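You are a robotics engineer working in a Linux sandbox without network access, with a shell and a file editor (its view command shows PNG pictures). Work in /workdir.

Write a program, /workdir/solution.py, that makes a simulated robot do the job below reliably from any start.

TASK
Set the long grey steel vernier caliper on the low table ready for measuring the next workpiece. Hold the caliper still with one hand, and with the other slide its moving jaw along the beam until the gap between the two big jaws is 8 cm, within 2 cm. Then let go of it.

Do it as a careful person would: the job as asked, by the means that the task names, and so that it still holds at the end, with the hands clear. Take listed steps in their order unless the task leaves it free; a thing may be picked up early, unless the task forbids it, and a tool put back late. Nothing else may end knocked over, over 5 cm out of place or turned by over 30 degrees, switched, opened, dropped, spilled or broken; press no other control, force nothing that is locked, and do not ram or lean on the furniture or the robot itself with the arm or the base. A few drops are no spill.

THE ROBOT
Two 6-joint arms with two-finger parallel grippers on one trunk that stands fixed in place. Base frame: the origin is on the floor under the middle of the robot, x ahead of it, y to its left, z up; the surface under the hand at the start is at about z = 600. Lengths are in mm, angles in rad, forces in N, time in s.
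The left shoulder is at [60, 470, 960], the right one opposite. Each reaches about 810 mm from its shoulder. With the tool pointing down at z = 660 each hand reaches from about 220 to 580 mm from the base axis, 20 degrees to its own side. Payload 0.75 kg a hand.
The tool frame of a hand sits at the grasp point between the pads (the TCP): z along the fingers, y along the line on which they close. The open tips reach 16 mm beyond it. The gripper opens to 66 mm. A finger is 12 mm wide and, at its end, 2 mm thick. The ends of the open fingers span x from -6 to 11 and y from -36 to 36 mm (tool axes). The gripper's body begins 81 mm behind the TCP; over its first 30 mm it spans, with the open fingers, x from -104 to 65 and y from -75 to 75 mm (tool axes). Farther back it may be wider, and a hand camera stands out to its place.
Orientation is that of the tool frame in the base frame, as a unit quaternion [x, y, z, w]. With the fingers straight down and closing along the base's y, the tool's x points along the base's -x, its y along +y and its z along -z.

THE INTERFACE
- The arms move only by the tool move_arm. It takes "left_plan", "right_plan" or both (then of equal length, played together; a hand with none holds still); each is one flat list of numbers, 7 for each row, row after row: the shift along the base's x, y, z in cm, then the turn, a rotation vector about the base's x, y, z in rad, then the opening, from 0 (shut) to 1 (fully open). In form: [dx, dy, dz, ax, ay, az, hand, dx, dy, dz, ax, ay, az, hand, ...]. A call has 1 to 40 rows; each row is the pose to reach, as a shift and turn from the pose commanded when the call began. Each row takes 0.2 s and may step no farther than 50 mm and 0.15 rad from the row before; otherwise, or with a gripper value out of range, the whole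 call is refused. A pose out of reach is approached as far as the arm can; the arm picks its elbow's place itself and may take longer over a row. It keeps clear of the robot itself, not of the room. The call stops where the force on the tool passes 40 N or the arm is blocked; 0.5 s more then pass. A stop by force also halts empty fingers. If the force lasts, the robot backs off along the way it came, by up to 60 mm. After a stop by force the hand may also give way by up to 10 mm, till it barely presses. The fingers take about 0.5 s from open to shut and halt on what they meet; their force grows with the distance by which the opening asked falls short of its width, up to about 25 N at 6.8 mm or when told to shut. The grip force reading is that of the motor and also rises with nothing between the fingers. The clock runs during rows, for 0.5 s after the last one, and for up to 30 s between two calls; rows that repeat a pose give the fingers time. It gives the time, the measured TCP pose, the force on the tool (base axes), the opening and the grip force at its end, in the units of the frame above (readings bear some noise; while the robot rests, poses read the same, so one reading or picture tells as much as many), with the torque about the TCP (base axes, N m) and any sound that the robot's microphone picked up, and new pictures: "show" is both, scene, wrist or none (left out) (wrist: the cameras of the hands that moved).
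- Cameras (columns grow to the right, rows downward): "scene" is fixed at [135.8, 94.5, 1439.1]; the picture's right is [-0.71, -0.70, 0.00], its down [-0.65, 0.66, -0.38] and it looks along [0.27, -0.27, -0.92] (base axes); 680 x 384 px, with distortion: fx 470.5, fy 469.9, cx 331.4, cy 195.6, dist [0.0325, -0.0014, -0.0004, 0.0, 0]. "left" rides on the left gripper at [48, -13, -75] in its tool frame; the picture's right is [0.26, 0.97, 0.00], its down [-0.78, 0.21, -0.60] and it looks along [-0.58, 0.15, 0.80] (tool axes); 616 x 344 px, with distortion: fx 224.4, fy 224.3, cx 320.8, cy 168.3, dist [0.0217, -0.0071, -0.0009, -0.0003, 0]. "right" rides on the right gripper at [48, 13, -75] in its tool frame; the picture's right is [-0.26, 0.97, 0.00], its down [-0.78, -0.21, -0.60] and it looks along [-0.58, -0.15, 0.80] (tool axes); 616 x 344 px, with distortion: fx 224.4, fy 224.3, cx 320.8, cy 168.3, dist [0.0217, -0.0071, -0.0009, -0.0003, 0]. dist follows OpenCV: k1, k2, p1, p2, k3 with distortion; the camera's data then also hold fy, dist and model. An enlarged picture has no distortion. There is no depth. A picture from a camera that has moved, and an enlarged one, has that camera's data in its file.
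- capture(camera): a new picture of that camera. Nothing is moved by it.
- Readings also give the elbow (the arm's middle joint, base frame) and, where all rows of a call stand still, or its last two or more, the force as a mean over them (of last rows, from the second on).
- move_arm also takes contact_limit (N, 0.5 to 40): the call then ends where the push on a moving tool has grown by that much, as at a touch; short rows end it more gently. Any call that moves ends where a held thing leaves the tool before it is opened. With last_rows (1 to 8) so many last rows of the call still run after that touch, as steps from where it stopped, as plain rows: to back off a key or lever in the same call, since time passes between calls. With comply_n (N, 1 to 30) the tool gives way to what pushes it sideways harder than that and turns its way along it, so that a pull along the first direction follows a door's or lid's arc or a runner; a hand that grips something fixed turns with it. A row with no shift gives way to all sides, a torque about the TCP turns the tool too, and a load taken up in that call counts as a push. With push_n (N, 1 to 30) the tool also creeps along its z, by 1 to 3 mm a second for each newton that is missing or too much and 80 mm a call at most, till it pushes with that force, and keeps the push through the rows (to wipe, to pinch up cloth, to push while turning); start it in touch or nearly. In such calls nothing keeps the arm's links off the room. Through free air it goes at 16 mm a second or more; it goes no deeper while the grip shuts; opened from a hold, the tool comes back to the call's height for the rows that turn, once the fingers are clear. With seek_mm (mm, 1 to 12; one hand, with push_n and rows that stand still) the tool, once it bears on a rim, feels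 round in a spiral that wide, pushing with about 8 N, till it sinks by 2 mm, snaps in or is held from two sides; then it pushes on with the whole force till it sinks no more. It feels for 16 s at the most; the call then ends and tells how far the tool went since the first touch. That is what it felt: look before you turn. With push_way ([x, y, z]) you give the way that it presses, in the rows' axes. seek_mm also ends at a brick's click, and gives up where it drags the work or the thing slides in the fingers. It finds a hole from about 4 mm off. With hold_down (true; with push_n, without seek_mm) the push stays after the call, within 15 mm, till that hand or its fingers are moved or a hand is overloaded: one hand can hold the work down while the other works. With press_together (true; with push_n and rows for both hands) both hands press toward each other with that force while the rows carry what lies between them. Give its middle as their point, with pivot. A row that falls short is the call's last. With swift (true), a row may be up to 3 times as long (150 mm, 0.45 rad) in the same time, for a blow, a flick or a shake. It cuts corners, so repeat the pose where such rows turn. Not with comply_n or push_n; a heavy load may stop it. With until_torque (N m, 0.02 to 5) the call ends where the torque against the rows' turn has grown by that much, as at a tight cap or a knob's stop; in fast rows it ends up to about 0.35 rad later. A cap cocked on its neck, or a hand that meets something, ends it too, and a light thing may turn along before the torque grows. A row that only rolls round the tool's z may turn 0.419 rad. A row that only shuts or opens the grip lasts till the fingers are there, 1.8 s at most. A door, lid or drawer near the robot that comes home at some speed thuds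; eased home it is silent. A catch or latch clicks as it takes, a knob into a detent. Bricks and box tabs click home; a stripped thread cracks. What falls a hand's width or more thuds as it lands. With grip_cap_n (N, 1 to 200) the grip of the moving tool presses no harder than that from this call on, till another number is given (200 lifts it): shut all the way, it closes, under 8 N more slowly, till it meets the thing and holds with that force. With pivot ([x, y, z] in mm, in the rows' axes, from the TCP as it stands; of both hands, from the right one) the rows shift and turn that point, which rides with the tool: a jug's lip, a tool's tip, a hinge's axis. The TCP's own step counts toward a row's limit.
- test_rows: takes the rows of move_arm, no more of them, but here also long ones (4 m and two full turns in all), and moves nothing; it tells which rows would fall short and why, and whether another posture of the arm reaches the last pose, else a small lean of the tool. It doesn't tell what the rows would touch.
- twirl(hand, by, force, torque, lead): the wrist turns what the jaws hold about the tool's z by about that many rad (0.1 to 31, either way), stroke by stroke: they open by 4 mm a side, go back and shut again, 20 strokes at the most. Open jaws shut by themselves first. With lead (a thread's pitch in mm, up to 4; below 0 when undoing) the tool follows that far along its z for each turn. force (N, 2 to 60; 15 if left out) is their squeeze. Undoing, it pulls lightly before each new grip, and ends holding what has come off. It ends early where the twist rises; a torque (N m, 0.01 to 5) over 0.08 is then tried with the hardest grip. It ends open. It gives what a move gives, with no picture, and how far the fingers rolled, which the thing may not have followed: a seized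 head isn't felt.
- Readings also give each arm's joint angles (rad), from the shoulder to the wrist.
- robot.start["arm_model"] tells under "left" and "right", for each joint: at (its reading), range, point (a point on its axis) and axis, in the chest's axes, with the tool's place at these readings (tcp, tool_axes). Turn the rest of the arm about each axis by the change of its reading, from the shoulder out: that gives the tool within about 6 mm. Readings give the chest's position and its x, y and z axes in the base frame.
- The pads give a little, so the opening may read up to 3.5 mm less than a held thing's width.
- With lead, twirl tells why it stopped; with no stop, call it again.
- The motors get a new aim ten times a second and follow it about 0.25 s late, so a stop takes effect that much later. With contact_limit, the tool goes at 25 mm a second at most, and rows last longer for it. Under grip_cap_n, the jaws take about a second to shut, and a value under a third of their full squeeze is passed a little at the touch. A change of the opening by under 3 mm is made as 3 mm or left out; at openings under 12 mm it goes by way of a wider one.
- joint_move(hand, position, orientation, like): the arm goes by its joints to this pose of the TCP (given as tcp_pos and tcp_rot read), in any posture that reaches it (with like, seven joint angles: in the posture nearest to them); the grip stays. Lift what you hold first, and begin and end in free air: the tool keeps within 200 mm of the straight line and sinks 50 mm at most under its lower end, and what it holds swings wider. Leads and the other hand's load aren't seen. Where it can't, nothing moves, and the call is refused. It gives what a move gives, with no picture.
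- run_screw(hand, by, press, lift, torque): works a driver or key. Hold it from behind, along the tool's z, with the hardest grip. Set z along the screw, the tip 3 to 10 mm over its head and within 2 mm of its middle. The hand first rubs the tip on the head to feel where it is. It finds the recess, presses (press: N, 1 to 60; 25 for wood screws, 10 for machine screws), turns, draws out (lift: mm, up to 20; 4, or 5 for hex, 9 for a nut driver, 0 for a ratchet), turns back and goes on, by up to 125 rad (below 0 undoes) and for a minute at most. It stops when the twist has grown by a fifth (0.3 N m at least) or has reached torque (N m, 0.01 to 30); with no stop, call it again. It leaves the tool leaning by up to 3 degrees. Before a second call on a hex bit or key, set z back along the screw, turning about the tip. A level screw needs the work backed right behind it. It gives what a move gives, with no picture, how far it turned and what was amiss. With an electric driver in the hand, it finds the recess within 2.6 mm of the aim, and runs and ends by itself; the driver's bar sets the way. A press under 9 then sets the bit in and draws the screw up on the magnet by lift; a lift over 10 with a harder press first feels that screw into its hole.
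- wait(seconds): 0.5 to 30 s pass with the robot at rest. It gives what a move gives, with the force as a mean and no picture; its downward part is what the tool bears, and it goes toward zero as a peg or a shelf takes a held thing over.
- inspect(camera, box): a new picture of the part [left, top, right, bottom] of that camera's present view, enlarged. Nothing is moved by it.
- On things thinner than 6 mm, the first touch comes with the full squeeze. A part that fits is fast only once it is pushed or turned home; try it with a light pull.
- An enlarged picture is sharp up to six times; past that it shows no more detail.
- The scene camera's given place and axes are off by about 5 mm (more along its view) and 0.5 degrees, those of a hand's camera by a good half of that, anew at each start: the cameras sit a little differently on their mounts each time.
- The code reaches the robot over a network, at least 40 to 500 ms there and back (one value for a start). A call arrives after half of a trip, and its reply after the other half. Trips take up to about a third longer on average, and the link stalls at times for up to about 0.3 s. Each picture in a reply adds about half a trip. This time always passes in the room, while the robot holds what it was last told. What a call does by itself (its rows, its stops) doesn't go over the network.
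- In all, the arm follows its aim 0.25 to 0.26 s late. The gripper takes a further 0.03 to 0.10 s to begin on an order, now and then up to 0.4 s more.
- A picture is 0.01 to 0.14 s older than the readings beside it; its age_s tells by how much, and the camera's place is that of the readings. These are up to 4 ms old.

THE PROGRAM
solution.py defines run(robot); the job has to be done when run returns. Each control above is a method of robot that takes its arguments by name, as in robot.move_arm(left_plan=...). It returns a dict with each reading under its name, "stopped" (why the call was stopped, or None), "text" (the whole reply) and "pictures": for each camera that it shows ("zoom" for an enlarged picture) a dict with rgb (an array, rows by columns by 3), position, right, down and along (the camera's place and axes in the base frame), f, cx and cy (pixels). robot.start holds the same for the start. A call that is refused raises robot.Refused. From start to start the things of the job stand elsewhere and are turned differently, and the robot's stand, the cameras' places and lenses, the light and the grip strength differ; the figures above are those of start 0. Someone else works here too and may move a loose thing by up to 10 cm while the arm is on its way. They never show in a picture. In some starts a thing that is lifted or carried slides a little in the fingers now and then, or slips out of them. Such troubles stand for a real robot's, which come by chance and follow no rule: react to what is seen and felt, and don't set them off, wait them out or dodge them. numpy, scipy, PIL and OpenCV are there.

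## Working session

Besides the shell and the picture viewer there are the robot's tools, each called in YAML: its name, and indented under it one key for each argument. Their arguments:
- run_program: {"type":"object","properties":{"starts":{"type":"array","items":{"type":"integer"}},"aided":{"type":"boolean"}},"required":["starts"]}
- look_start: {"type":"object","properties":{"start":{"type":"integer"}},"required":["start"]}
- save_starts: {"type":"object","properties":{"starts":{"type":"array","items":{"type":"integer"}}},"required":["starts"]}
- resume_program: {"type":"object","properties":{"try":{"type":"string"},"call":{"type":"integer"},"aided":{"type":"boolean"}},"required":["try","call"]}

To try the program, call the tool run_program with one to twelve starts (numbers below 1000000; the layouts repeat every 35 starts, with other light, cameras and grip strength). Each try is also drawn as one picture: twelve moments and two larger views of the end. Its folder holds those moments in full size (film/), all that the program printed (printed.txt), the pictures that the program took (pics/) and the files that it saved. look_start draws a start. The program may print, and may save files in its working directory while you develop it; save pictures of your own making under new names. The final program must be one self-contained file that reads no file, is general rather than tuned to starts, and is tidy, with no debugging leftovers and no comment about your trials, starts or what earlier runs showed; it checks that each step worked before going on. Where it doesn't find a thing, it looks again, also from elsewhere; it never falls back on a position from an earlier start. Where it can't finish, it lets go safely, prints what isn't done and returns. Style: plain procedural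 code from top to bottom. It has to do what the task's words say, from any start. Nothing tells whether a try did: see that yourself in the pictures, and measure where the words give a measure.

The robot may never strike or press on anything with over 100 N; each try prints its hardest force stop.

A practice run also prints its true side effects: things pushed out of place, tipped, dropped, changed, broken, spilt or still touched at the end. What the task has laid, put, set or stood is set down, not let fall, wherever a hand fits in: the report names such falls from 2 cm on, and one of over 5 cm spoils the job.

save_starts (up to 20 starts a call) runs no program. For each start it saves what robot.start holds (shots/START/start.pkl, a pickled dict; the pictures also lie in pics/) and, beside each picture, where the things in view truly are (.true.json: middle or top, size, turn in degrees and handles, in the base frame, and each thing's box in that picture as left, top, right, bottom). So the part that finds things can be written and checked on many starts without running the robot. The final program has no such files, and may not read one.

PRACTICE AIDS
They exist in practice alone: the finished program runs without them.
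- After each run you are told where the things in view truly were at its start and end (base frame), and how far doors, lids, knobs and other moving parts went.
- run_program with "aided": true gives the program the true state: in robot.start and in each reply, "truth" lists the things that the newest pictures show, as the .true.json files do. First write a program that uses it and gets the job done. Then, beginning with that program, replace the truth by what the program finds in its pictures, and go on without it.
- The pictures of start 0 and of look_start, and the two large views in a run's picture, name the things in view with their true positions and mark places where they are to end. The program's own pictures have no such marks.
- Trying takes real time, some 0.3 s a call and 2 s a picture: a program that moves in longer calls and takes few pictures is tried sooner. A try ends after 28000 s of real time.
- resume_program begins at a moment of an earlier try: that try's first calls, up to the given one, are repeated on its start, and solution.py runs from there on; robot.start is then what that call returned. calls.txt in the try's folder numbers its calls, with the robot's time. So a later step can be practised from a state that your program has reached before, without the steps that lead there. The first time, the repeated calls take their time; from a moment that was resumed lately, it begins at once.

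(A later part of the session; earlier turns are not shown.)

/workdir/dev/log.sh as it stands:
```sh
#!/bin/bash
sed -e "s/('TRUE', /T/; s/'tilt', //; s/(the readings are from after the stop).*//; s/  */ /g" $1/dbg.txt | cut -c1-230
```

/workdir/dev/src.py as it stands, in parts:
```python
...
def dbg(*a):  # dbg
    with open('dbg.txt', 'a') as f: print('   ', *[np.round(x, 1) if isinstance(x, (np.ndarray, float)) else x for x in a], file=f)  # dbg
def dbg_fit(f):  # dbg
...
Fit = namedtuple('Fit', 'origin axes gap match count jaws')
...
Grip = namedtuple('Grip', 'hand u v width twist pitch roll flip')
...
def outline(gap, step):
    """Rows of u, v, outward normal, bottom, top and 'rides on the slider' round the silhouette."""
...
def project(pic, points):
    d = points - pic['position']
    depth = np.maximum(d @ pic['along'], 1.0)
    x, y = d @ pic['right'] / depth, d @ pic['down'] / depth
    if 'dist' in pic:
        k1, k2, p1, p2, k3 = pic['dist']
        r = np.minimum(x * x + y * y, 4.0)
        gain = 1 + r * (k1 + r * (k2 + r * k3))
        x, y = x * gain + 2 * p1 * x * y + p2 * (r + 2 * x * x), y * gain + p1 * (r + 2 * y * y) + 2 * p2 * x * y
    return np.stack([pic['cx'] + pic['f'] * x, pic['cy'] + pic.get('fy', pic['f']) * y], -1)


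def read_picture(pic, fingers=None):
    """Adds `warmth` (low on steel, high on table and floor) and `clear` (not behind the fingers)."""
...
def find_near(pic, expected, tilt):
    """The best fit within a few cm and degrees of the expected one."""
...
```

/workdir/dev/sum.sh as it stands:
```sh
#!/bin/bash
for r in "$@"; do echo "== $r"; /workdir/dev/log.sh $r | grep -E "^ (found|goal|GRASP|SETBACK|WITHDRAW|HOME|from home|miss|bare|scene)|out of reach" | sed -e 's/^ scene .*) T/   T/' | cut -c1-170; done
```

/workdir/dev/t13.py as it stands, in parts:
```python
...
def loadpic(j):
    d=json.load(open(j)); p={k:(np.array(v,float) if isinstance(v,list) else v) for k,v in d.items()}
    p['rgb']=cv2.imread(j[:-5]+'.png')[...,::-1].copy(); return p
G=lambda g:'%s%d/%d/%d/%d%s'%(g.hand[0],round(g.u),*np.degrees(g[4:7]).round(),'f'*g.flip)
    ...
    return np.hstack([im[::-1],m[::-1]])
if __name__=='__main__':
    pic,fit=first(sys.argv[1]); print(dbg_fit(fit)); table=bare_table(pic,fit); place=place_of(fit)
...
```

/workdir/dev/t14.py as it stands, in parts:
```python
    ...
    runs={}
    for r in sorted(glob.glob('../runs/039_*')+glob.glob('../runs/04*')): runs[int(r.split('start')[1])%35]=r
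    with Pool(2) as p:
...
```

run_program:
  starts: [55,58,60,63,45,46,57,59]
  aided: true

```text
start 55: the program ran to its end; ended at 908 s after 387 calls; force stops 0; side effects: none; picture: runs/044_start55/film.png
truly, at the start (base frame, mm): long vernier caliper middle [482.0, 91.0, 604.0], turned 44.0 degrees; long vernier caliper slider middle [405.0, 20.0, 603.0], slid to 2.0 (shut 0.0, open 200.0); long vernier caliper lock screw middle [384.0, 53.0, 605.0], turned to 0.0 degrees (shut 0.0, open 90.0); dark steel plate middle [595.0, -313.0, 603.0], turned 90.0 degrees; pipe wrench middle [830.0, 105.0, 615.0], turned 176.0 degrees
truly, at the end (base frame, mm): long vernier caliper middle [487.0, 102.0, 604.0], turned 37.0 degrees; long vernier caliper slider middle [460.0, 84.0, 603.0], slid to 75.0 (shut 0.0, open 200.0); dark steel plate middle [595.0, -313.0, 603.0], turned 90.0 degrees; long vernier caliper lock screw middle [443.0, 120.0, 605.0], turned to 0.0 degrees (shut 0.0, open 90.0)
truly, parts that move: long vernier caliper slider slides from 0 (shut) to 200 (open) mm: 2 at the start, -0 to 75 on the way, 75 at the end; long vernier caliper lock screw turns from 0 (shut) to 90 (open) degrees: 0 at the start, 0 to 0 on the way, 0 at the end
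ing the jaw from a gap of 1 mm.
Putting the caliper back in its place.
Putting the caliper back in its place.
Setback: the caliper is out of reach.
Putting the caliper back in its place.
Setback: the caliper is out of reach.
Putting the caliper back in its place.
Setback: the caliper is out of reach.
Putting the caliper back in its place.
Setback: the caliper is out of reach.
Putting the caliper back in its place.
Setback: the caliper is out of reach.
Putting the caliper back in its place.
Setback: the caliper is out of reach.
Putting the caliper back in its place.
Setback: the caliper is out of reach.
Putting the caliper back in its place.
Setback: the caliper is out of reach.
Putting the caliper back in its place.
Setback: the caliper is out of reach.
Putting the caliper back in its place.
Setback: the caliper is out of reach.
Putting the caliper back in its place.
Setback: the caliper is out of reach.
Putting the caliper back in its place.
Setback: the caliper is out of reach.
Putting the caliper back in its place.
Setback: the caliper is out of reach.
Putting the caliper back in its place.
Setback: the caliper is out of reach.
Putting the caliper back in its place.
Setback: the caliper is out of reach.
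Putting the caliper back in its place.
Setback: the caliper is out of reach.
Putting the caliper back in its place.
Setback: the caliper is out of reach.
Putting the caliper back in its place.
Setback: the caliper is out of reach.
Putting the caliper back in its place.
Setback: the caliper is out of reach.
Putting the caliper back in its place.
Setback: the caliper is out of reach.
Putting the caliper back in its place.
Setback: the caliper is out of reach.
Putting the caliper back in its place.
Setback: the caliper is out of reach.
Putting the caliper back in its place.
Setback: the caliper is out of reach.
Putting the caliper back in its place.
Setback: the caliper is out of reach.
Putting the caliper back in its place.
Setback: the caliper is out of reach.
Putting the caliper back in its place.
Setback: the caliper is out of reach.
Putting the caliper back in its place.
Setback: the caliper is out of reach.
Putting the caliper back in its place.
Setback: the caliper is out of reach.
Putting the caliper back in its place.
Setback: the caliper is out of reach.
Putting the caliper back in its place.
Setback: the caliper is out of reach.
Putting the caliper back in its place.
Setback: the caliper is out of reach.
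The gap is 76 mm and the hands are clear.

start 58: the program ran to its end; ended at 349 s after 223 calls; force stops 0; side effects: none; picture: runs/044_start58/film.png
truly, at the start (base frame, mm): long vernier caliper middle [299.0, 115.0, 604.0], turned 71.0 degrees; long vernier caliper slider middle [263.0, 16.0, 603.0], slid to 2.0 (shut 0.0, open 200.0); long vernier caliper lock screw middle [228.0, 37.0, 605.0], turned to 0.0 degrees (shut 0.0, open 90.0); dark steel plate middle [495.0, -313.0, 603.0], turned 90.0 degrees; pipe wrench middle [730.0, 105.0, 615.0], turned 176.0 degrees
truly, at the end (base frame, mm): long vernier caliper middle [292.0, 111.0, 604.0], turned 70.0 degrees; long vernier caliper slider middle [282.0, 89.0, 603.0], slid to 83.4 (shut 0.0, open 200.0); dark steel plate middle [495.0, -313.0, 603.0], turned 90.0 degrees; long vernier caliper lock screw middle [248.0, 110.0, 605.0], turned to 0.0 degrees (shut 0.0, open 90.0)
truly, parts that move: long vernier caliper slider slides from 0 (shut) to 200 (open) mm: 2 at the start, -0 to 83.4 on the way, 83.4 at the end; long vernier caliper lock screw turns from 0 (shut) to 90 (open) degrees: 0 at the start, 0 to 0 on the way, 0 at the end
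Drawing the caliper to where both hands reach it.
Setback: the caliper is not where it was seen.
Drawing the caliper to where both hands reach it.
Setback: a move was stopped: stopped in row 4 (left hand): the held thing left the tool; the commanded pose is now the measured one.
Drawing the caliper to where both hands reach it.
Holding the beam and sliding the jaw from a gap of 1 mm.
Putting the caliper back in its place.
The gap is 84 mm and the hands are clear.

start 60: the program ran to its end; ended at 286 s after 188 calls; force stops 0; side effects: none; picture: runs/044_start60/film.png
truly, at the start (base frame, mm): long vernier caliper middle [460.0, 123.0, 604.0], turned 57.0 degrees; long vernier caliper slider middle [402.0, 36.0, 603.0], slid to 2.0 (shut 0.0, open 200.0); long vernier caliper lock screw middle [373.0, 64.0, 605.0], turned to 0.0 degrees (shut 0.0, open 90.0); dark steel plate middle [545.0, -312.0, 603.0], turned 90.0 degrees; pipe wrench middle [780.0, 105.0, 615.0], turned 176.0 degrees
truly, at the end (base frame, mm): long vernier caliper middle [458.0, 116.0, 604.0], turned 57.0 degrees; long vernier caliper slider middle [441.0, 93.0, 603.0], slid to 78.5 (shut 0.0, open 200.0); dark steel plate middle [545.0, -312.0, 603.0], turned 90.0 degrees; long vernier caliper lock screw middle [413.0, 121.0, 605.0], turned to 0.0 degrees (shut 0.0, open 90.0)
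truly, parts that move: long vernier caliper slider slides from 0 (shut) to 200 (open) mm: 2 at the start, 1.9 to 78.5 on the way, 78.5 at the end; long vernier caliper lock screw turns from 0 (shut) to 90 (open) degrees: 0 at the start, 0 to 0 on the way, 0 at the end
Drawing the caliper to where both hands reach it.
Holding the beam and sliding the jaw from a gap of 2 mm.
Putting the caliper back in its place.
The gap is 79 mm and the hands are clear.

start 63: the program ran to its end; ended at 128 s after 72 calls; force stops 0; side effects: none; picture: runs/044_start63/film.png
truly, at the start (base frame, mm): long vernier caliper middle [290.0, 2.0, 604.0], turned 81.0 degrees; long vernier caliper slider middle [272.0, -101.0, 603.0], slid to 2.0 (shut 0.0, open 200.0); pipe wrench middle [590.0, -442.0, 615.0], turned 131.0 degrees
truly, at the end (base frame, mm): long vernier caliper middle [289.0, 3.0, 604.0], turned 81.0 degrees; long vernier caliper slider middle [283.0, -23.0, 603.0], slid to 80.8 (shut 0.0, open 200.0); pipe wrench middle [590.0, -442.0, 615.0], turned 131.0 degrees; dark steel plate middle [129.0, -571.0, 603.0], turned 45.0 degrees
truly, parts that move: long vernier caliper slider slides from 0 (shut) to 200 (open) mm: 2 at the start, 2 to 80.8 on the way, 80.8 at the end; long vernier caliper lock screw turns from 0 (shut) to 90 (open) degrees: 0 at the start, 0 to 0 on the way, 0 at the end
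Holding the beam and sliding the jaw from a gap of 3 mm.
The gap is 81 mm and the hands are clear.

start 45: the program ran to its end; ended at 294 s after 178 calls; force stops 0; side effects: none; picture: runs/044_start45/film.png
truly, at the start (base frame, mm): long vernier caliper middle [342.0, -3.0, 604.0], turned 162.0 degrees; long vernier caliper slider middle [442.0, -36.0, 603.0], slid to 2.0 (shut 0.0, open 200.0); dark steel plate middle [595.0, -313.0, 603.0], turned 90.0 degrees; long vernier caliper lock screw middle [422.0, -71.0, 605.0], turned to 0.0 degrees (shut 0.0, open 90.0); pipe wrench middle [830.0, 105.0, 615.0], turned 176.0 degrees
truly, at the end (base frame, mm): long vernier caliper middle [346.0, -18.0, 604.0], turned 161.0 degrees; long vernier caliper slider middle [371.0, -28.0, 603.0], slid to 80.2 (shut 0.0, open 200.0); dark steel plate middle [595.0, -313.0, 603.0], turned 90.0 degrees; long vernier caliper lock screw middle [350.0, -63.0, 605.0], turned to 0.0 degrees (shut 0.0, open 90.0)
truly, parts that move: long vernier caliper slider slides from 0 (shut) to 200 (open) mm: 2 at the start, 2 to 81.5 on the way, 80.2 at the end; long vernier caliper lock screw turns from 0 (shut) to 90 (open) degrees: 0 at the start, 0 to 0 on the way, 0 at the end
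Drawing the caliper to where both hands reach it.
Holding the beam and sliding the jaw from a gap of 2 mm.
Putting the caliper back in its place.
The gap is 81 mm and the hands are clear.

start 46: the program ran to its end; ended at 272 s after 186 calls; force stops 0; side effects: none; picture: runs/044_start46/film.png
truly, at the start (base frame, mm): long vernier caliper middle [291.0, 38.0, 604.0], turned 169.0 degrees; long vernier caliper slider middle [393.0, 16.0, 603.0], slid to 2.0 (shut 0.0, open 200.0); dark steel plate middle [545.0, -313.0, 603.0], turned 90.0 degrees; long vernier caliper lock screw middle [378.0, -21.0, 605.0], turned to 0.0 degrees (shut 0.0, open 90.0); pipe wrench middle [780.0, 105.0, 615.0], turned 176.0 degrees
truly, at the end (base frame, mm): long vernier caliper middle [286.0, 41.0, 604.0], turned 167.0 degrees; long vernier caliper slider middle [313.0, 34.0, 604.0], slid to 78.8 (shut 0.0, open 200.0); dark steel plate middle [545.0, -313.0, 603.0], turned 90.0 degrees; long vernier caliper lock screw middle [297.0, -3.0, 605.0], turned to 0.0 degrees (shut 0.0, open 90.0)
truly, parts that move: long vernier caliper slider slides from 0 (shut) to 200 (open) mm: 2 at the start, 1.6 to 78.8 on the way, 78.8 at the end; long vernier caliper lock screw turns from 0 (shut) to 90 (open) degrees: 0 at the start, 0 to 0 on the way, 0 at the end
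Drawing the caliper to where both hands reach it.
Holding the beam and sliding the jaw from a gap of 1 mm.
Putting the caliper back in its place.
The gap is 79 mm and the hands are clear.

start 57: the program ran to its end; ended at 278 s after 167 calls; force stops 0; side effects: none; picture: runs/044_start57/film.png
truly, at the start (base frame, mm): long vernier caliper middle [396.0, 21.0, 604.0], turned 63.0 degrees; long vernier caliper slider middle [347.0, -72.0, 603.0], slid to 2.0 (shut 0.0, open 200.0); long vernier caliper lock screw middle [316.0, -47.0, 605.0], turned to 0.0 degrees (shut 0.0, open 90.0); dark steel plate middle [545.0, -363.0, 603.0], turned 90.0 degrees; pipe wrench middle [780.0, 55.0, 615.0], turned 176.0 degrees
truly, at the end (base frame, mm): long vernier caliper middle [391.0, 24.0, 604.0], turned 63.0 degrees; long vernier caliper slider middle [376.0, 0.0, 603.0], slid to 78.4 (shut 0.0, open 200.0); dark steel plate middle [545.0, -363.0, 603.0], turned 90.0 degrees; long vernier caliper lock screw middle [345.0, 25.0, 605.0], turned to 0.0 degrees (shut 0.0, open 90.0)
truly, parts that move: long vernier caliper slider slides from 0 (shut) to 200 (open) mm: 2 at the start, 1.9 to 78.5 on the way, 78.4 at the end; long vernier caliper lock screw turns from 0 (shut) to 90 (open) degrees: 0 at the start, 0 to 0 on the way, 0 at the end
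Drawing the caliper to where both hands reach it.
Holding the beam and sliding the jaw from a gap of 3 mm.
Putting the caliper back in its place.
The gap is 79 mm and the hands are clear.

start 59: the program ran to its end; ended at 424 s after 233 calls; force stops 0; side effects: none; picture: runs/044_start59/film.png
truly, at the start (base frame, mm): long vernier caliper middle [438.0, 54.0, 604.0], turned 65.0 degrees; long vernier caliper slider middle [393.0, -40.0, 603.0], slid to 2.0 (shut 0.0, open 200.0); dark steel plate middle [545.0, -363.0, 603.0], turned 90.0 degrees; long vernier caliper lock screw middle [360.0, -17.0, 605.0], turned to 0.0 degrees (shut 0.0, open 90.0); pipe wrench middle [780.0, 55.0, 615.0], turned 176.0 degrees
truly, at the end (base frame, mm): long vernier caliper middle [432.0, 56.0, 604.0], turned 71.0 degrees; long vernier caliper slider middle [422.0, 31.0, 603.0], slid to 80.2 (shut 0.0, open 200.0); dark steel plate middle [545.0, -363.0, 603.0], turned 90.0 degrees; long vernier caliper lock screw middle [387.0, 52.0, 605.0], turned to 0.0 degrees (shut 0.0, open 90.0)
truly, parts that move: long vernier caliper slider slides from 0 (shut) to 200 (open) mm: 2 at the start, -0 to 80.2 on the way, 80.2 at the end; long vernier caliper lock screw turns from 0 (shut) to 90 (open) degrees: 0 at the start, 0 to 0 on the way, 0 at the end
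Drawing the caliper to where both hands reach it.
Setback: the caliper is not where it was seen.
Drawing the caliper to where both hands reach it.
Setback: the caliper is not where it was seen.
Drawing the caliper to where both hands reach it.
Setback: the caliper is not where it was seen.
Drawing the caliper to where both hands reach it.
Setback: the caliper is not where it was seen.
Drawing the caliper to where both hands reach it.
Setback: the caliper is not where it was seen.
Drawing the caliper to where both hands reach it.
Setback: the caliper is not where it was seen.
Drawing the caliper to where both hands reach it.
Setback: the caliper is not where it was seen.
Drawing the caliper to where both hands reach it.
Holding the beam and sliding the jaw from a gap of 1 mm.
Putting the caliper back in its place.
The gap is 80 mm and the hands are clear.
```

```bash
cd /workdir; dev/sum.sh runs/044_start55 | head -50; dev/log.sh runs/044_start55 | awk '/SETBACK the caliper is out/{c++} c==1' | head -30
```

```text
== runs/044_start55
   T[358.0, -2.0], 44.0, 0, [600.0, 607.0], 2.0)
 found ([351.5, -8.0, 602.8], [43.8, 0.0, -0.0], 'gap 2.9 match 0.96 n 413 jaws 1.00')
 goal [409.2 211.7 -96.2] dist 257.3
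 GRASP left 19.2 [90. 25. 5.] 0
 bare 0
 miss [-3.8 -1.8 4.6] [-0.3 -0.1 0.2] friction 12.4
   T[412.0, 224.0], -93.0, 0, [600.0, 607.0], -0.0)
 found ([409.4, 217.6, 601.1], [-93.9, -0.0, -0.1], 'gap 0.0 match 0.99 n 414 jaws 1.00')
 GRASP right 289.0 [ 0. 10. 0.] 1
 SETBACK the caliper is not where it was seen
   T[445.0, 217.0], -81.0, 0, [600.0, 607.0], -0.0)
 found ([441.0, 211.6, 600.3], [-81.2, -0.1, -0.1], 'gap 0.6 match 0.97 n 414 jaws 1.00')
 goal [401. 191.6 -81.2] dist 44.7
 GRASP left 125 [ 0. -25. 0.] 0
 bare 0
 miss [ 0.8 -0.3 -1. ] [-0.8 0.1 0. ] friction 11.5
 SETBACK a move was stopped: stopped in row 2 (left hand): the held thing left the tool; the commanded pose is now the measured one
   T[431.0, 214.0], -82.0, 0, [600.0, 607.0], 0.0)
 found ([426.6, 208.3, 599.9], [-82.3, -0.1, -0.1], 'gap 0.7 match 0.97 n 413 jaws 1.00')
 GRASP right 289.0 [ 0. 20. 7.] 0
 bare 0
 miss [ 1.5 -1.8 13.2] [-0.8 -0.1 -0.2] friction 11.5
 GRASP left 92.3 [ 0. -30. 4.] 0
 miss [-3.7 -0.6 -1.6] [-0.1 0.3 0.7] friction 12.4
   T[424.0, 211.0], -81.0, 0, [600.0, 607.0], 74.9)
 found ([419.9, 205.6, 601.9], [-81.6, -0.0, -0.1], 'gap 75.1 match 0.98 n 511 jaws 1.00')
 goal [340.9 14.2 37.8] dist 216.6 left 14.5
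 GRASP left 45 [ 0. 0. -5.] 1
 bare 0
 miss [-1.4 -0.8 3.1] [-0.3 0.3 -0.3] friction 10.6
   T[352.0, 25.0], 37.0, 0, [600.0, 607.0], 75.0)
 found ([346.4, 18.5, 603.1], [36.9, -0.0, 0.0], 'gap 75.5 match 0.98 n 509 jaws 1.00')
 goal [341.5 -8. 43.8] dist 24.2 left 10.0
 GRASP left 205 [ 0. -12. -5.] 0
 SETBACK the caliper is out of reach
   T[352.0, 25.0], 37.0, 0, [600.0, 607.0], 75.0)
 found ([346.4, 18.5, 602.9], [36.9, -0.0, 0.0], 'gap 75.6 match 0.98 n 510 jaws 1.00')
 goal [341.5 -8. 43.8] dist 24.2 left 10.0
 GRASP left 205 [ 0. -12. -5.] 0
 SETBACK the caliper is out of reach
   T[352.0, 25.0], 37.0, 0, [600.0, 607.0], 75.0)
 found ([346.5, 18.6, 603.0], [36.9, -0.0, 0.0], 'gap 75.6 match 0.98 n 511 jaws 1.00')
 goal [341.5 -8. 43.8] dist 24.3 left 10.0
 GRASP left 205 [ 0. -12. -5.] 0
 SETBACK the caliper is out of reach
   T[352.0, 25.0], 37.0, 0, [600.0, 607.0], 75.0)
 found ([346.4, 18.5, 603.1], [36.9, -0.0, 0.0], 'gap 75.6 match 0.98 n 509 jaws 1.00')
 goal [341.5 -8. 43.8] dist 24.2 left 10.0
 GRASP left 205 [ 0. -12. -5.] 0
 SETBACK the caliper is out of reach
 398.0 left d [-106.9 229.5 146.7] [-8.6 8.2 33. ] -> [400.5 371. 813.6] F [13.9, -3.9, -7.1] w 66.0 T[352.0, 25.0], 37.0, 0, [600.0, 607.0], 75.0) 
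 398.0 right d [-2.1 -0.9 -5.6] [-0.2 1. -0.2] -> [ 400. -376.3 819.9] F [-5.1, -1.6, 2.6] w 66.0 T[352.0, 25.0], 37.0, 0, [600.0, 607.0], 75.0) 
 scene ([346.0, 19.3, 602.2], [36.9, -0.0, -0.1], 'gap 76.1 match 0.93 n 484 jaws 0.97') T[352.0, 25.0], 37.0, 0, [600.0, 607.0], 75.0)
 found ([346.4, 18.5, 602.9], [36.9, -0.0, 0.0], 'gap 75.6 match 0.98 n 510 jaws 1.00')
 goal [341.5 -8. 43.8] dist 24.2 left 10.0
 GRASP left 205 [ 0. -12. -5.] 0
 407.5 left d [ 107.3 -229.5 -146.8] [ 6.1 -12. -33.2] -> [508.4 146.4 672.7] F [-14.7, 12.8, 7.4] w 43.0 T[352.0, 25.0], 37.0, 0, [600.0, 607.0], 75.0) 
 near ([346.4, 28.5, 595.1], [33.0, -0.2, -2.2], 'gap 75.9 match 0.86 n 396 jaws 0.89') ([347.1, 28.6, 593.6], [33.0, -0.7, -2.6], 'gap 75.1 match 0.87 n 394 jaws 0.64')
 sight ([346.4, 28.5, 595.1], [33.0, -0.2, -2.2], 'gap 75.9 match 0.86 n 396 jaws 0.89')
```

```bash
cd /workdir; dev/log.sh runs/044_start59 | grep -E "found|goal|GRASP|near|sight|SETBACK|scene" | head -70; ls runs/044_start59/pics | head -40
```

```text
 scene ([358.0, -81.9, 600.0], [65.5, 0.0, -0.0], 'gap 4.2 match 0.90 n 382 jaws 0.91') T[355.0, -77.0], 65.0, 0, [600.0, 607.0], 2.0)
 found ([358.2, -81.5, 596.9], [65.4, 0.1, -0.0], 'gap 2.7 match 0.96 n 412 jaws 0.98')
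 goal [ 326.8 -134.9 95.4] dist 128.2
 GRASP left 245 [ 0. 0. -5.] 0
 near ([322.7, -63.5, 604.5], [56.2, -2.8, 3.6], 'gap 2.7 match 0.53 n 182 jaws 0.00') ([349.6, -22.7, 607.0], [56.1, -0.6, 4.3], 'gap 2.8 match 0.46 n 139 jaws 0.00')
 sight ([322.7, -63.5, 604.5], [56.2, -2.8, 3.6], 'gap 2.7 match 0.53 n 182 jaws 0.00')
 sight ([316.8, -67.7, 601.8], [55.8, -4.4, 2.6], 'gap 2.7 match 0.38 n 156 jaws 0.00')
 SETBACK the caliper is not where it was seen
 scene ([358.0, -81.8, 600.2], [65.5, 0.0, -0.0], 'gap 4.4 match 0.90 n 382 jaws 0.95') T[355.0, -77.0], 65.0, 0, [600.0, 607.0], 2.0)
 found ([358.2, -81.5, 597.0], [65.4, 0.1, -0.0], 'gap 2.7 match 0.95 n 408 jaws 0.98')
 goal [ 340. -145. 85.4] dist 92.8
 GRASP left 205 [ 0. 12. -5.] 0
 near ([336.8, -80.0, 597.2], [61.3, 0.1, -0.1], 'gap 2.6 match 0.17 n 58 jaws 0.00') ([346.5, -21.8, 605.6], [54.8, -1.8, 4.3], 'gap 4.2 match 0.46 n 97 jaws 0.00')
 sight ([346.5, -21.8, 605.6], [54.8, -1.8, 4.3], 'gap 4.2 match 0.46 n 97 jaws 0.00')
 SETBACK the caliper is not where it was seen
 scene ([358.0, -81.8, 600.3], [65.5, 0.0, -0.0], 'gap 4.2 match 0.89 n 379 jaws 0.93') T[355.0, -77.0], 65.0, 0, [600.0, 607.0], 2.0)
 found ([358.3, -81.5, 597.0], [65.4, 0.1, -0.0], 'gap 2.7 match 0.96 n 410 jaws 0.98')
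 goal [ 340. -145. 85.4] dist 92.8
 GRASP left 285 [ 0. 0. -5.] 0
 near ([352.5, -82.1, 599.4], [64.6, -2.1, 1.1], 'gap 2.7 match 0.09 n 39 jaws 0.00') ([313.1, -60.8, 612.8], [55.3, -2.3, 5.6], 'gap 2.6 match 0.48 n 167 jaws 0.00')
 sight ([313.1, -60.8, 612.8], [55.3, -2.3, 5.6], 'gap 2.6 match 0.48 n 167 jaws 0.00')
 SETBACK the caliper is not where it was seen
 scene ([358.0, -81.8, 600.2], [65.5, 0.0, -0.0], 'gap 4.1 match 0.90 n 382 jaws 0.95') T[355.0, -77.0], 65.0, 0, [600.0, 607.0], 2.0)
 found ([358.2, -81.5, 597.0], [65.4, 0.1, -0.1], 'gap 2.7 match 0.96 n 408 jaws 0.98')
 goal [ 326.7 -134.8 95.4] dist 128.2
 GRASP left 245 [ 0. 0. -5.] 0
 near ([321.3, -63.5, 606.4], [55.9, -3.3, 4.0], 'gap 2.5 match 0.57 n 185 jaws 0.00') ([349.7, -20.3, 608.4], [55.7, -3.0, 5.2], 'gap 3.0 match 0.55 n 159 jaws 0.00')
 sight ([321.3, -63.5, 606.4], [55.9, -3.3, 4.0], 'gap 2.5 match 0.57 n 185 jaws 0.00')
 sight ([314.3, -70.2, 605.4], [55.6, -1.3, 3.5], 'gap 2.6 match 0.40 n 164 jaws 0.00')
 SETBACK the caliper is not where it was seen
 scene ([358.0, -81.8, 600.4], [65.6, 0.0, -0.1], 'gap 4.3 match 0.91 n 385 jaws 0.95') T[355.0, -77.0], 65.0, 0, [600.0, 607.0], 2.0)
 found ([358.1, -81.4, 597.3], [65.4, 0.1, -0.1], 'gap 2.7 match 0.96 n 410 jaws 0.98')
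 goal [ 346.7 -144.7 95.4] dist 115.5
 GRASP left 165 [ 0. 12. -5.] 0
 near ([354.2, -75.1, 595.8], [64.2, 1.1, -1.3], 'gap 2.7 match 0.15 n 44 jaws 0.00') ([350.4, -32.9, 599.3], [56.2, -0.3, -0.3], 'gap 2.9 match 0.42 n 83 jaws 0.00')
 sight ([350.4, -32.9, 599.3], [56.2, -0.3, -0.3], 'gap 2.9 match 0.42 n 83 jaws 0.00')
 SETBACK the caliper is not where it was seen
 scene ([358.0, -81.8, 600.4], [65.5, -0.0, 0.0], 'gap 4.2 match 0.90 n 382 jaws 0.93') T[355.0, -77.0], 65.0, 0, [600.0, 607.0], 2.0)
 found ([358.1, -81.5, 597.2], [65.4, 0.1, -0.0], 'gap 2.7 match 0.96 n 410 jaws 0.98')
 goal [ 339.9 -145. 85.4] dist 92.8
 GRASP left 205 [ 0. 12. -5.] 0
 near ([336.8, -79.9, 596.5], [61.3, 0.2, -0.6], 'gap 2.6 match 0.17 n 56 jaws 0.00') ([347.5, -23.7, 599.0], [56.0, -0.4, -0.4], 'gap 3.8 match 0.45 n 95 jaws 0.00')
 sight ([347.5, -23.7, 599.0], [56.0, -0.4, -0.4], 'gap 3.8 match 0.45 n 95 jaws 0.00')
 SETBACK the caliper is not where it was seen
 scene ([357.9, -81.8, 600.4], [65.5, 0.0, -0.0], 'gap 4.3 match 0.90 n 382 jaws 0.93') T[355.0, -77.0], 65.0, 0, [600.0, 607.0], 2.0)
 found ([358.1, -81.4, 597.2], [65.4, 0.1, -0.0], 'gap 2.7 match 0.96 n 408 jaws 0.98')
 goal [ 339.9 -144.9 85.4] dist 92.8
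 GRASP left 285 [ 0. 0. -5.] 0
 near ([352.0, -81.6, 600.8], [64.5, -1.5, 1.5], 'gap 2.6 match 0.09 n 39 jaws 0.00') ([313.9, -60.2, 609.2], [55.4, -0.5, 4.5], 'gap 3.0 match 0.52 n 171 jaws 0.00')
 sight ([313.9, -60.2, 609.2], [55.4, -0.5, 4.5], 'gap 3.0 match 0.52 n 171 jaws 0.00')
 sight ([313.0, -65.5, 598.9], [56.2, -3.4, 2.1], 'gap 3.4 match 0.43 n 162 jaws 0.00')
 SETBACK the caliper is not where it was seen
 scene ([358.0, -81.9, 600.5], [65.5, 0.0, -0.0], 'gap 4.2 match 0.89 n 380 jaws 0.95') T[355.0, -77.0], 65.0, 0, [600.0, 607.0], 2.0)
 found ([358.0, -81.3, 597.6], [65.4, 0.1, -0.0], 'gap 2.6 match 0.96 n 411 jaws 0.98')
 goal [ 326.6 -134.6 95.4] dist 128.2
 GRASP right 19.2 [90. 0. -5.] 0
 near ([355.7, -81.5, 599.1], [69.4, -0.9, 0.9], 'gap 5.4 match 0.80 n 90 jaws 0.91') ([355.1, -81.0, 601.5], [69.3, -0.2, 0.6], 'gap 4.9 match 0.95 n 106 jaws 1.00')
 sight ([355.1, -81.0, 601.5], [69.3, -0.2, 0.6], 'gap 4.9 match 0.95 n 106 jaws 1.00')
 sight ([355.0, -80.4, 602.1], [69.1, -0.7, -2.3], 'gap 4.8 match 0.61 n 126 jaws 0.52')
 sight ([355.5, -79.7, 603.8], [69.1, -0.8, -1.7], 'gap 3.9 match 0.60 n 120 jaws 0.53')
 scene ([323.7, -132.8, 601.3], [95.0, 0.0, 0.0], 'gap 2.2 match 0.95 n 396 jaws 0.98') T[321.0, -129.0], 95.0, 0, [600.0, 607.0], 0.5)
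 found ([324.0, -132.8, 598.6], [95.1, 0.1, -0.0], 'gap 0.7 match 0.97 n 408 jaws 1.00')
 GRASP left 289.0 [0. 0. 0.] 1
 near ([283.9, -131.9, 597.1], [87.5, 1.8, -0.1], 'gap 0.7 match 1.00 n 72 jaws 0.00') ([284.7, -132.5, 601.0], [87.6, 1.8, 0.4], 'gap 0.7 match 1.00 n 72 jaws 0.00')
 sight ([283.9, -131.9, 597.1], [87.5, 1.8, -0.1], 'gap 0.7 match 1.00 n 72 jaws 0.00')
 sight ([275.3, -133.2, 598.0], [85.9, 1.7, 0.1], 'gap 0.7 match 0.99 n 76 jaws 0.00')
 sight ([273.5, -134.3, 598.6], [85.8, 1.4, 0.3], 'gap 0.7 match 0.91 n 69 jaws 0.00')
 GRASP right 92.3 [ 0. -30. 0.] 0
 near ([332.4, -127.3, 606.5], [98.5, -1.9, 0.8], 'gap 0.8 match 0.97 n 223 jaws 0.37') ([332.3, -127.0, 607.0], [98.4, -1.8, 0.6], 'gap 0.8 match 0.97 n 225 jaws 0.37')
 sight ([332.3, -127.0, 607.0], [98.4, -1.8, 0.6], 'gap 0.8 match 0.97 n 225 jaws 0.37')
000_left.json
000_left.png
000_right.json
000_right.png
000_scene.json
000_scene.png
003_scene.json
003_scene.png
004_zoom.json
004_zoom.png
007_left.json
007_left.png
010_left.json
010_left.png
018_scene.json
018_scene.png
019_zoom.json
019_zoom.png
022_left.json
022_left.png
025_scene.json
025_scene.png
026_zoom.json
026_zoom.png
029_left.json
029_left.png
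032_scene.json
032_scene.png
033_zoom.json
033_zoom.png
036_left.json
036_left.png
039_left.json
039_left.png
047_scene.json
047_scene.png
048_zoom.json
048_zoom.png
051_left.json
051_left.png
```

```bash
cd /workdir/dev; cat > t15.py <<'EOF'
from t13 import *
import pickle
run=sys.argv[1]
L=pickle.load(open(run+'/log.pkl','rb'))
fits=[e for e in L if e[0]=='fit']
pics=[p for p in sorted(glob.glob(run+'/pics/*_left.json')+glob.glob(run+'/pics/*_right.json')) if '/000_' not in p]
print(len(fits),len(pics))
out=[]
for k in map(int,sys.argv[2:]):
    pic=read_picture(loadpic(pics[k])); f=Fit(*fits[k][3])
    im=cv2.resize(pic['rgb'][...,::-1],None,fx=1.5,fy=1.5)
    pts=outline(f.gap,4.0); P=project(pic,f.origin+np.c_[pts[:,:2],pts[:,5]]@f.axes.T)
    for p in P: cv2.circle(im,tuple(np.int32(p*1.5)),1,(0,255,0),-1)
    w=cv2.resize(np.uint8(np.clip((pic['warmth']+0.3)*200,0,255)),None,fx=1.5,fy=1.5)
    out.append(np.hstack([im,cv2.cvtColor(w,cv2.COLOR_GRAY2BGR)]))
cv2.imwrite('/tmp/v.png',np.vstack(out))
EOF
python3 t15.py ../runs/044_start59 0 1 2
```

```text
22 22
```

View /tmp/v.png

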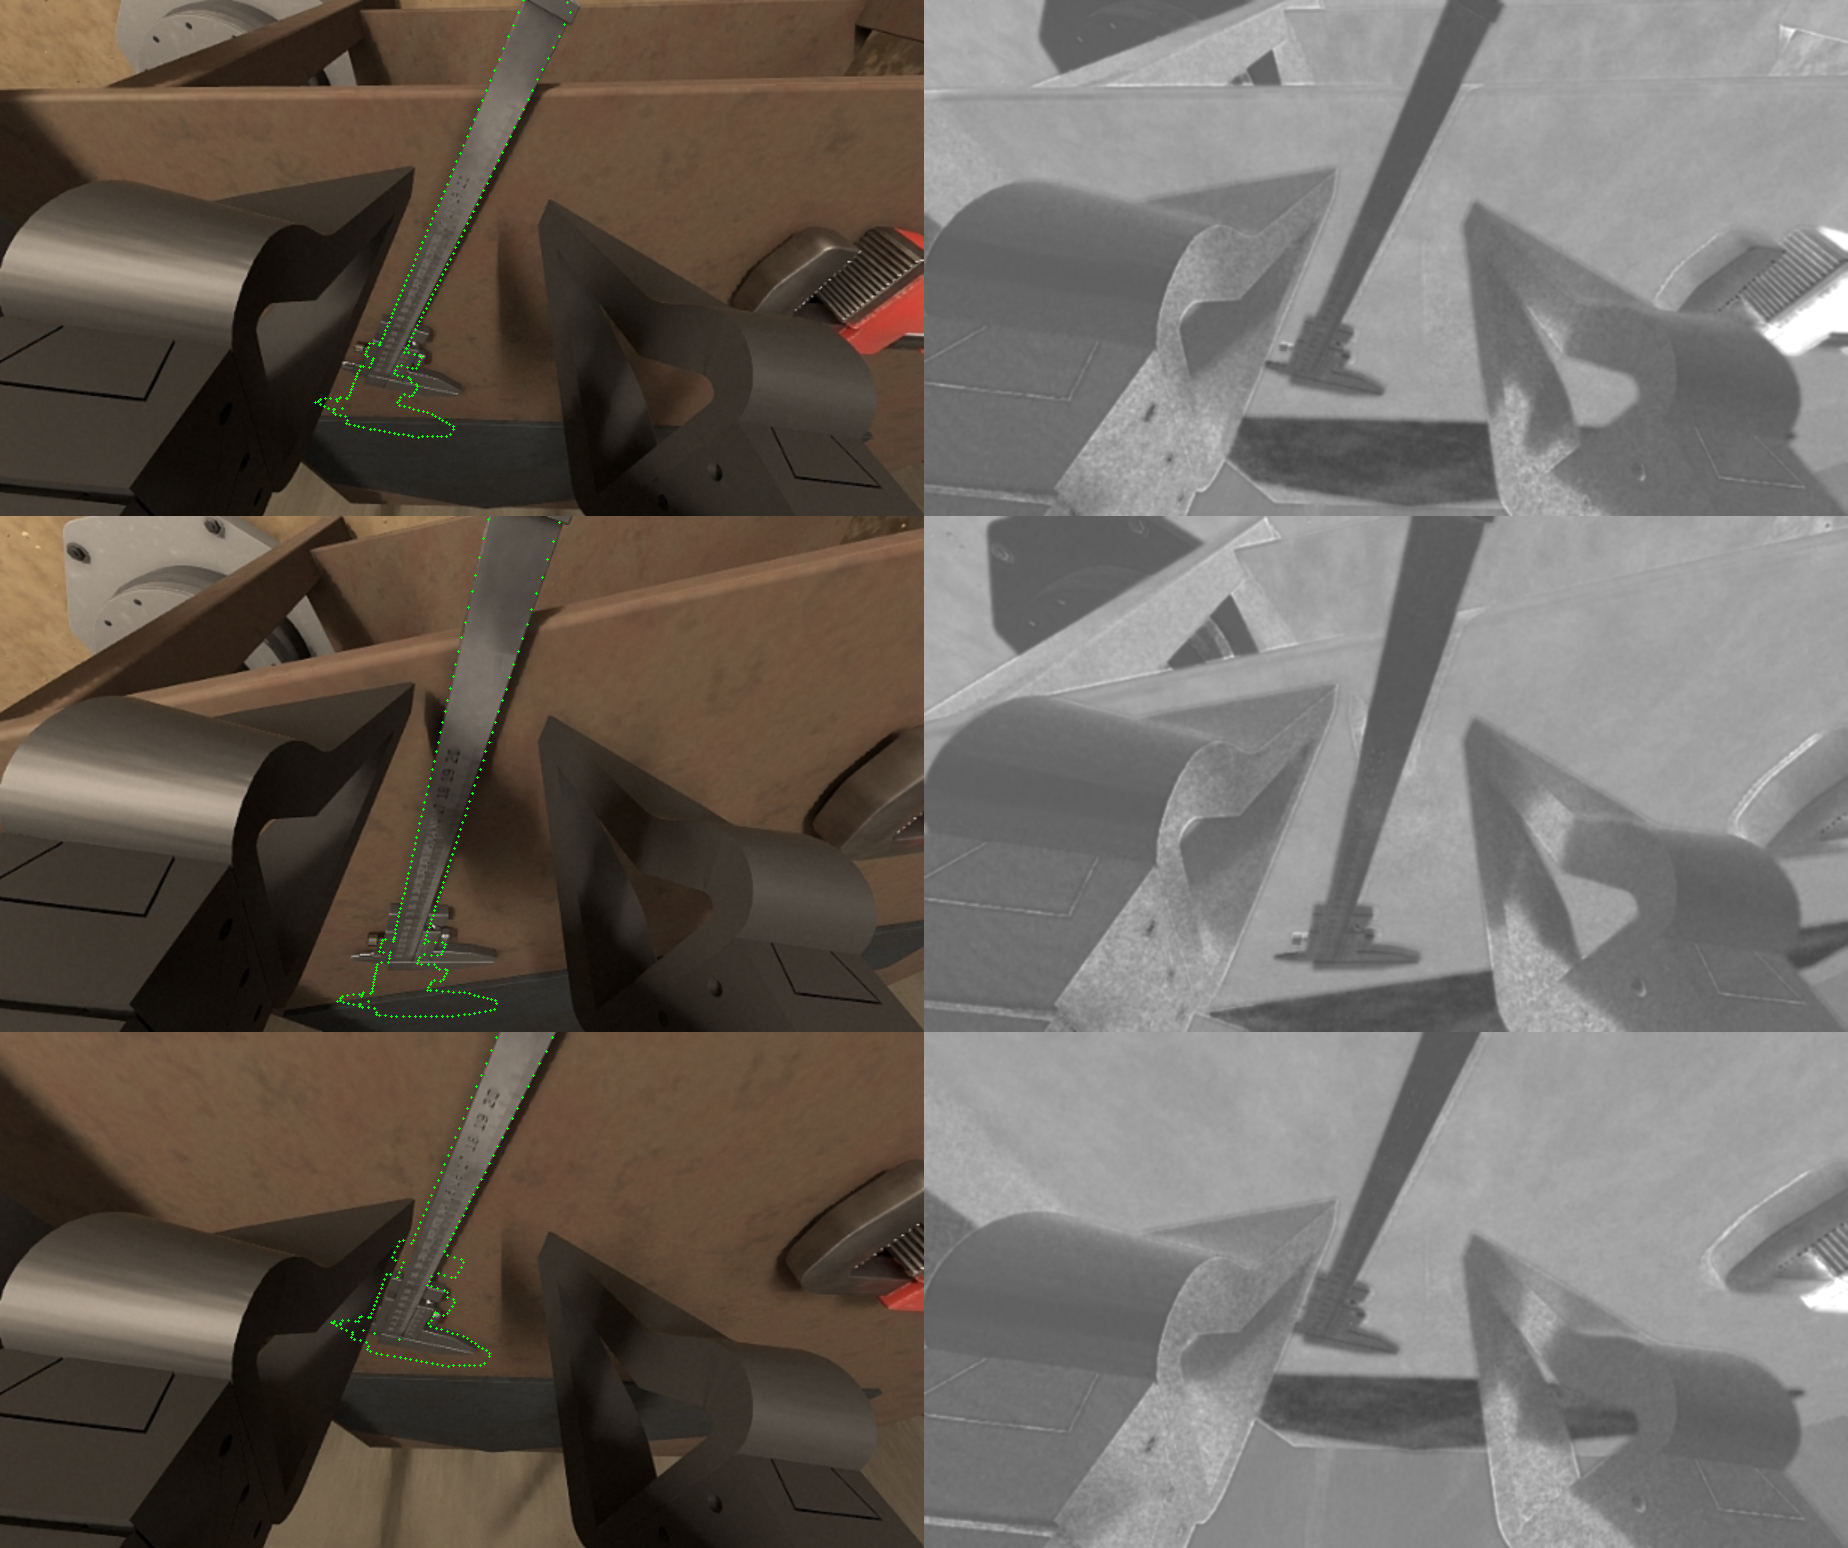

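```bash
cd /workdir/dev; cat ../runs/044_start59/pics/007_left.json; echo; cat > t16.py <<'EOF'
# replays all logged first sightings with the present find_near
from t13 import *
import pickle,time
from multiprocessing import Pool
MOUNT={'left':([48,-13,-75],[[0.26,0.97,0],[-0.78,0.21,-0.60],[-0.58,0.15,0.80]]),'right':([48,13,-75],[[-0.26,0.97,0],[-0.78,-0.21,-0.60],[-0.58,-0.15,0.80]])}
def tool_of(pic,hand):
    p,M=MOUNT[hand]; M=Rotation.from_matrix(np.array(M).T).as_matrix()
    R=np.c_[pic['right'],pic['down'],pic['along']]@M.T
    return pic['position']-R@p,R
def cases(run):
    try: L=pickle.load(open(run+'/log.pkl','rb'))
    except Exception: return []
    fits=[e for e in L if e[0]=='fit']
    pics=[p for p in sorted(glob.glob(run+'/pics/*_left.json')+glob.glob(run+'/pics/*_right.json')) if '/000_' not in p]
    pics=[p for p in pics if json.load(open(p))['position'][2]<860]
    if len(pics)!=len(fits): print('skip',run,len(pics),len(fits)); return []
    out=[]; prev=None
    for e,p in zip(fits,pics):
        first=prev is None or not np.allclose(prev[0],e[2][0])
        prev=e[3]
        if first: out.append((p,Grip(*e[1]),Fit(*e[2]),Fit(*e[3])))
    return out
def job(c):
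    p,grip,exp,old=c
    pic=loadpic(p); pic=read_picture(pic,(*tool_of(pic,grip.hand),min(grip.width+26,66)))
    t=time.time(); new=find_near(pic,exp,0.07); t=time.time()-t
    sp=lambda f:f.origin+f.axes@[grip.u,grip.v,0]
    return p,grip,old,new,sp(new)-sp(old),sp(new)-sp(exp),t
if __name__=='__main__':
    C=[c for r in sorted(glob.glob('../runs/039_*')+glob.glob('../runs/04*')) for c in cases(r)]
    with Pool(2) as P: R=P.map(job,C)
    print(len(R),'mean time',np.mean([r[-1] for r in R]))
    for p,grip,old,new,d,e,t in R:
        if old.match<0.75 or np.linalg.norm(d)>3:
            print(p[8:-5].replace('/pics',''),G(grip),'old %.2f/%d new %.2f/%d'%(old.match,old.count,new.match,new.count),'d',d.round(),'vs exp',e.round(),np.degrees(Rotation.from_matrix(new.axes).as_euler('ZXY')).round())
EOF
sed -i "s/^    with open('dbg.txt', 'a')/    with open('dbg.txt', 'a')/" src.py; time python3 t16.py; rm -f dbg.txt
```

```text
{"position": [464.2, 200.3, 742.8], "right": [0.9861, -0.1624, 0.0355], "down": [-0.1491, -0.769, 0.6217], "along": [-0.0737, -0.6184, -0.7825], "f": 224.4, "cx": 320.8, "cy": 168.3, "fy": 224.3, "dist": [0.0217, -0.0071, -0.0009, -0.0003, 0], "model": "radial", "age_s": 0.034}
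250 mean time 0.15347210216522217
039_start80/007_right r245/0/0/-5 old 0.74/242 new 0.74/238 d [ 0. -0. -0.] vs exp [45. -2.  3.] [165.  -8.   2.]
039_start80/150_right r265/0/0/0 old 0.71/321 new 0.71/321 d [-0. -0.  0.] vs exp [11. -4.  4.] [-103.   -1.   -1.]
039_start83/022_left l245/0/0/0 old 0.68/183 new 0.67/195 d [-0.  0.  0.] vs exp [ -5. -21.  -1.] [128.  -0.   1.]
039_start87/007_left l245/0/0/0 old 0.71/245 new 0.72/249 d [ 0. -0.  0.] vs exp [-6. -8.  2.] [152.   1.  -1.]
039_start89/007_left l205/0/0/0 old 0.75/250 new 0.75/246 d [ 0. -0. -0.] vs exp [ 1. -9.  0.] [150.   3.  -0.]
040_start110/007_left l205/0/12/0 old 0.67/249 new 0.67/249 d [0. 0. 0.] vs exp [ -0. -20.   4.] [93. -1.  3.]
040_start110/024_left l289/0/0/7f old 0.66/49 new 0.66/49 d [0. 0. 0.] vs exp [-10. -10.  -0.] [114.  -0.   0.]
040_start116/148_left l125/0/0/0 old 0.70/175 new 0.71/177 d [-0. -0.  0.] vs exp [1. 3. 3.] [-108.   -2.   -2.]
040_start116/224_left l165/0/-12/0 old 0.73/239 new 0.73/243 d [ 1.  2. -2.] vs exp [ 5. 12.  7.] [-106.   -2.   -4.]
040_start116/299_left l94/0/-30/-4 old 0.90/260 new 0.90/259 d [ 0.  0. -5.] vs exp [ 8. 10.  1.] [-85.  -3.   3.]
040_start116/434_left l205/0/0/5 old 0.71/303 new 0.71/305 d [0. 0. 0.] vs exp [-2.  4. 11.] [-139.   -2.   -4.]
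040_start120/007_left l145/0/12/0 old 0.90/232 new 0.88/212 d [ 3. -1. -2.] vs exp [-1.  7. -1.] [163.  -3.   1.]
040_start121/007_left l265/0/12/0 old 0.62/253 new 0.62/250 d [ 0. -1.  0.] vs exp [-6.  8.  1.] [93.  2. -1.]
040_start123/022_left l285/0/0/0 old 0.68/291 new 0.68/291 d [0. 0. 0.] vs exp [-6. 11.  3.] [90.  3. -1.]
041_start116/152_left l205/0/-12/0 old 0.71/317 new 0.71/317 d [ 0.  0. -0.] vs exp [ 3.  4. 11.] [-105.   -2.   -4.]
041_start142/048_right r165/0/-12/0 old 0.68/159 new 0.68/158 d [-0.  0.  0.] vs exp [52. 15.  0.] [165.  -1.  -1.]
041_start150/007_left l185/0/12/5 old 0.75/167 new 0.73/179 d [-0.  0.  0.] vs exp [-8. -2.  1.] [156.  -4.  -2.]
043_start23/071_left l225/0/0/0 old 0.74/290 new 0.74/290 d [0. 0. 0.] vs exp [  4. -12.   0.] [83.  0.  1.]
043_start29/007_left l165/0/12/0 old 0.61/196 new 0.61/198 d [ 0.  0. -0.] vs exp [ 1. -7.  4.] [83.  1. -1.]
043_start29/245_left l205/0/0/0 old 0.72/337 new 0.72/339 d [-0.  0.  0.] vs exp [ 2. -8.  1.] [97. -1. -0.]
044_start45/008_right r205/0/12/-5 old 0.71/147 new 0.71/146 d [ 0. -0. -0.] vs exp [7. 6. 1.] [165.   0.   0.]
044_start45/149_right r205/0/12/-5 old 0.75/248 new 0.75/246 d [-0. -0.  0.] vs exp [-1.  0.  1.] [-116.   -4.   -0.]
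044_start55/081_right r289/0/10/0f old 0.00/0 new 0.00/0 d [0. 0. 0.] vs exp [-0.  0. -0.] [-94.  -0.  -0.]
044_start55/138_right r289/0/20/7 old 0.64/256 new 0.64/256 d [ 0. -0.  0.] vs exp [ 3. 11. -3.] [-85.   1.   1.]
044_start57/008_left l265/0/0/0 old 0.70/286 new 0.70/286 d [0. 0. 0.] vs exp [16. 18.  0.] [62.  3. -2.]
044_start59/007_left l245/0/0/-5 old 0.53/182 new 0.59/171 d [27. 41. -1.] vs exp [26. 39. -9.] [56. -3.  4.]
044_start59/022_left l205/0/12/-5 old 0.46/97 new 0.52/105 d [3. 8. 6.] vs exp [24. 48. -1.] [55. -1.  2.]
044_start59/029_left l285/0/0/-5 old 0.48/167 new 0.54/161 d [-0.  1.  3.] vs exp [ -2.  -5. -10.] [54. -1.  4.]
044_start59/036_left l245/0/0/-5 old 0.57/185 new 0.57/180 d [-0. -1. -0.] vs exp [-1. -4. -8.] [56. -3.  4.]
044_start59/051_left l165/0/12/-5 old 0.42/83 new 0.42/82 d [-0. -0. -0.] vs exp [15. 36.  3.] [56. -0. -0.]
044_start59/058_left l205/0/12/-5 old 0.45/95 new 0.42/87 d [-0.  0.  1.] vs exp [18. 42.  4.] [56. -1. -1.]
044_start59/064_left l285/0/0/-5 old 0.52/171 new 0.40/129 d [-0.  2.  9.] vs exp [-2. -2. -2.] [56. -0.  2.]
044_start63/009_left l289/0/30/0f old 0.72/81 new 0.72/81 d [0. 0. 0.] vs exp [ 5. -7. -0.] [76. -1.  1.]
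real	0m23.990s
user	0m40.705s
sys	0m2.311s
```

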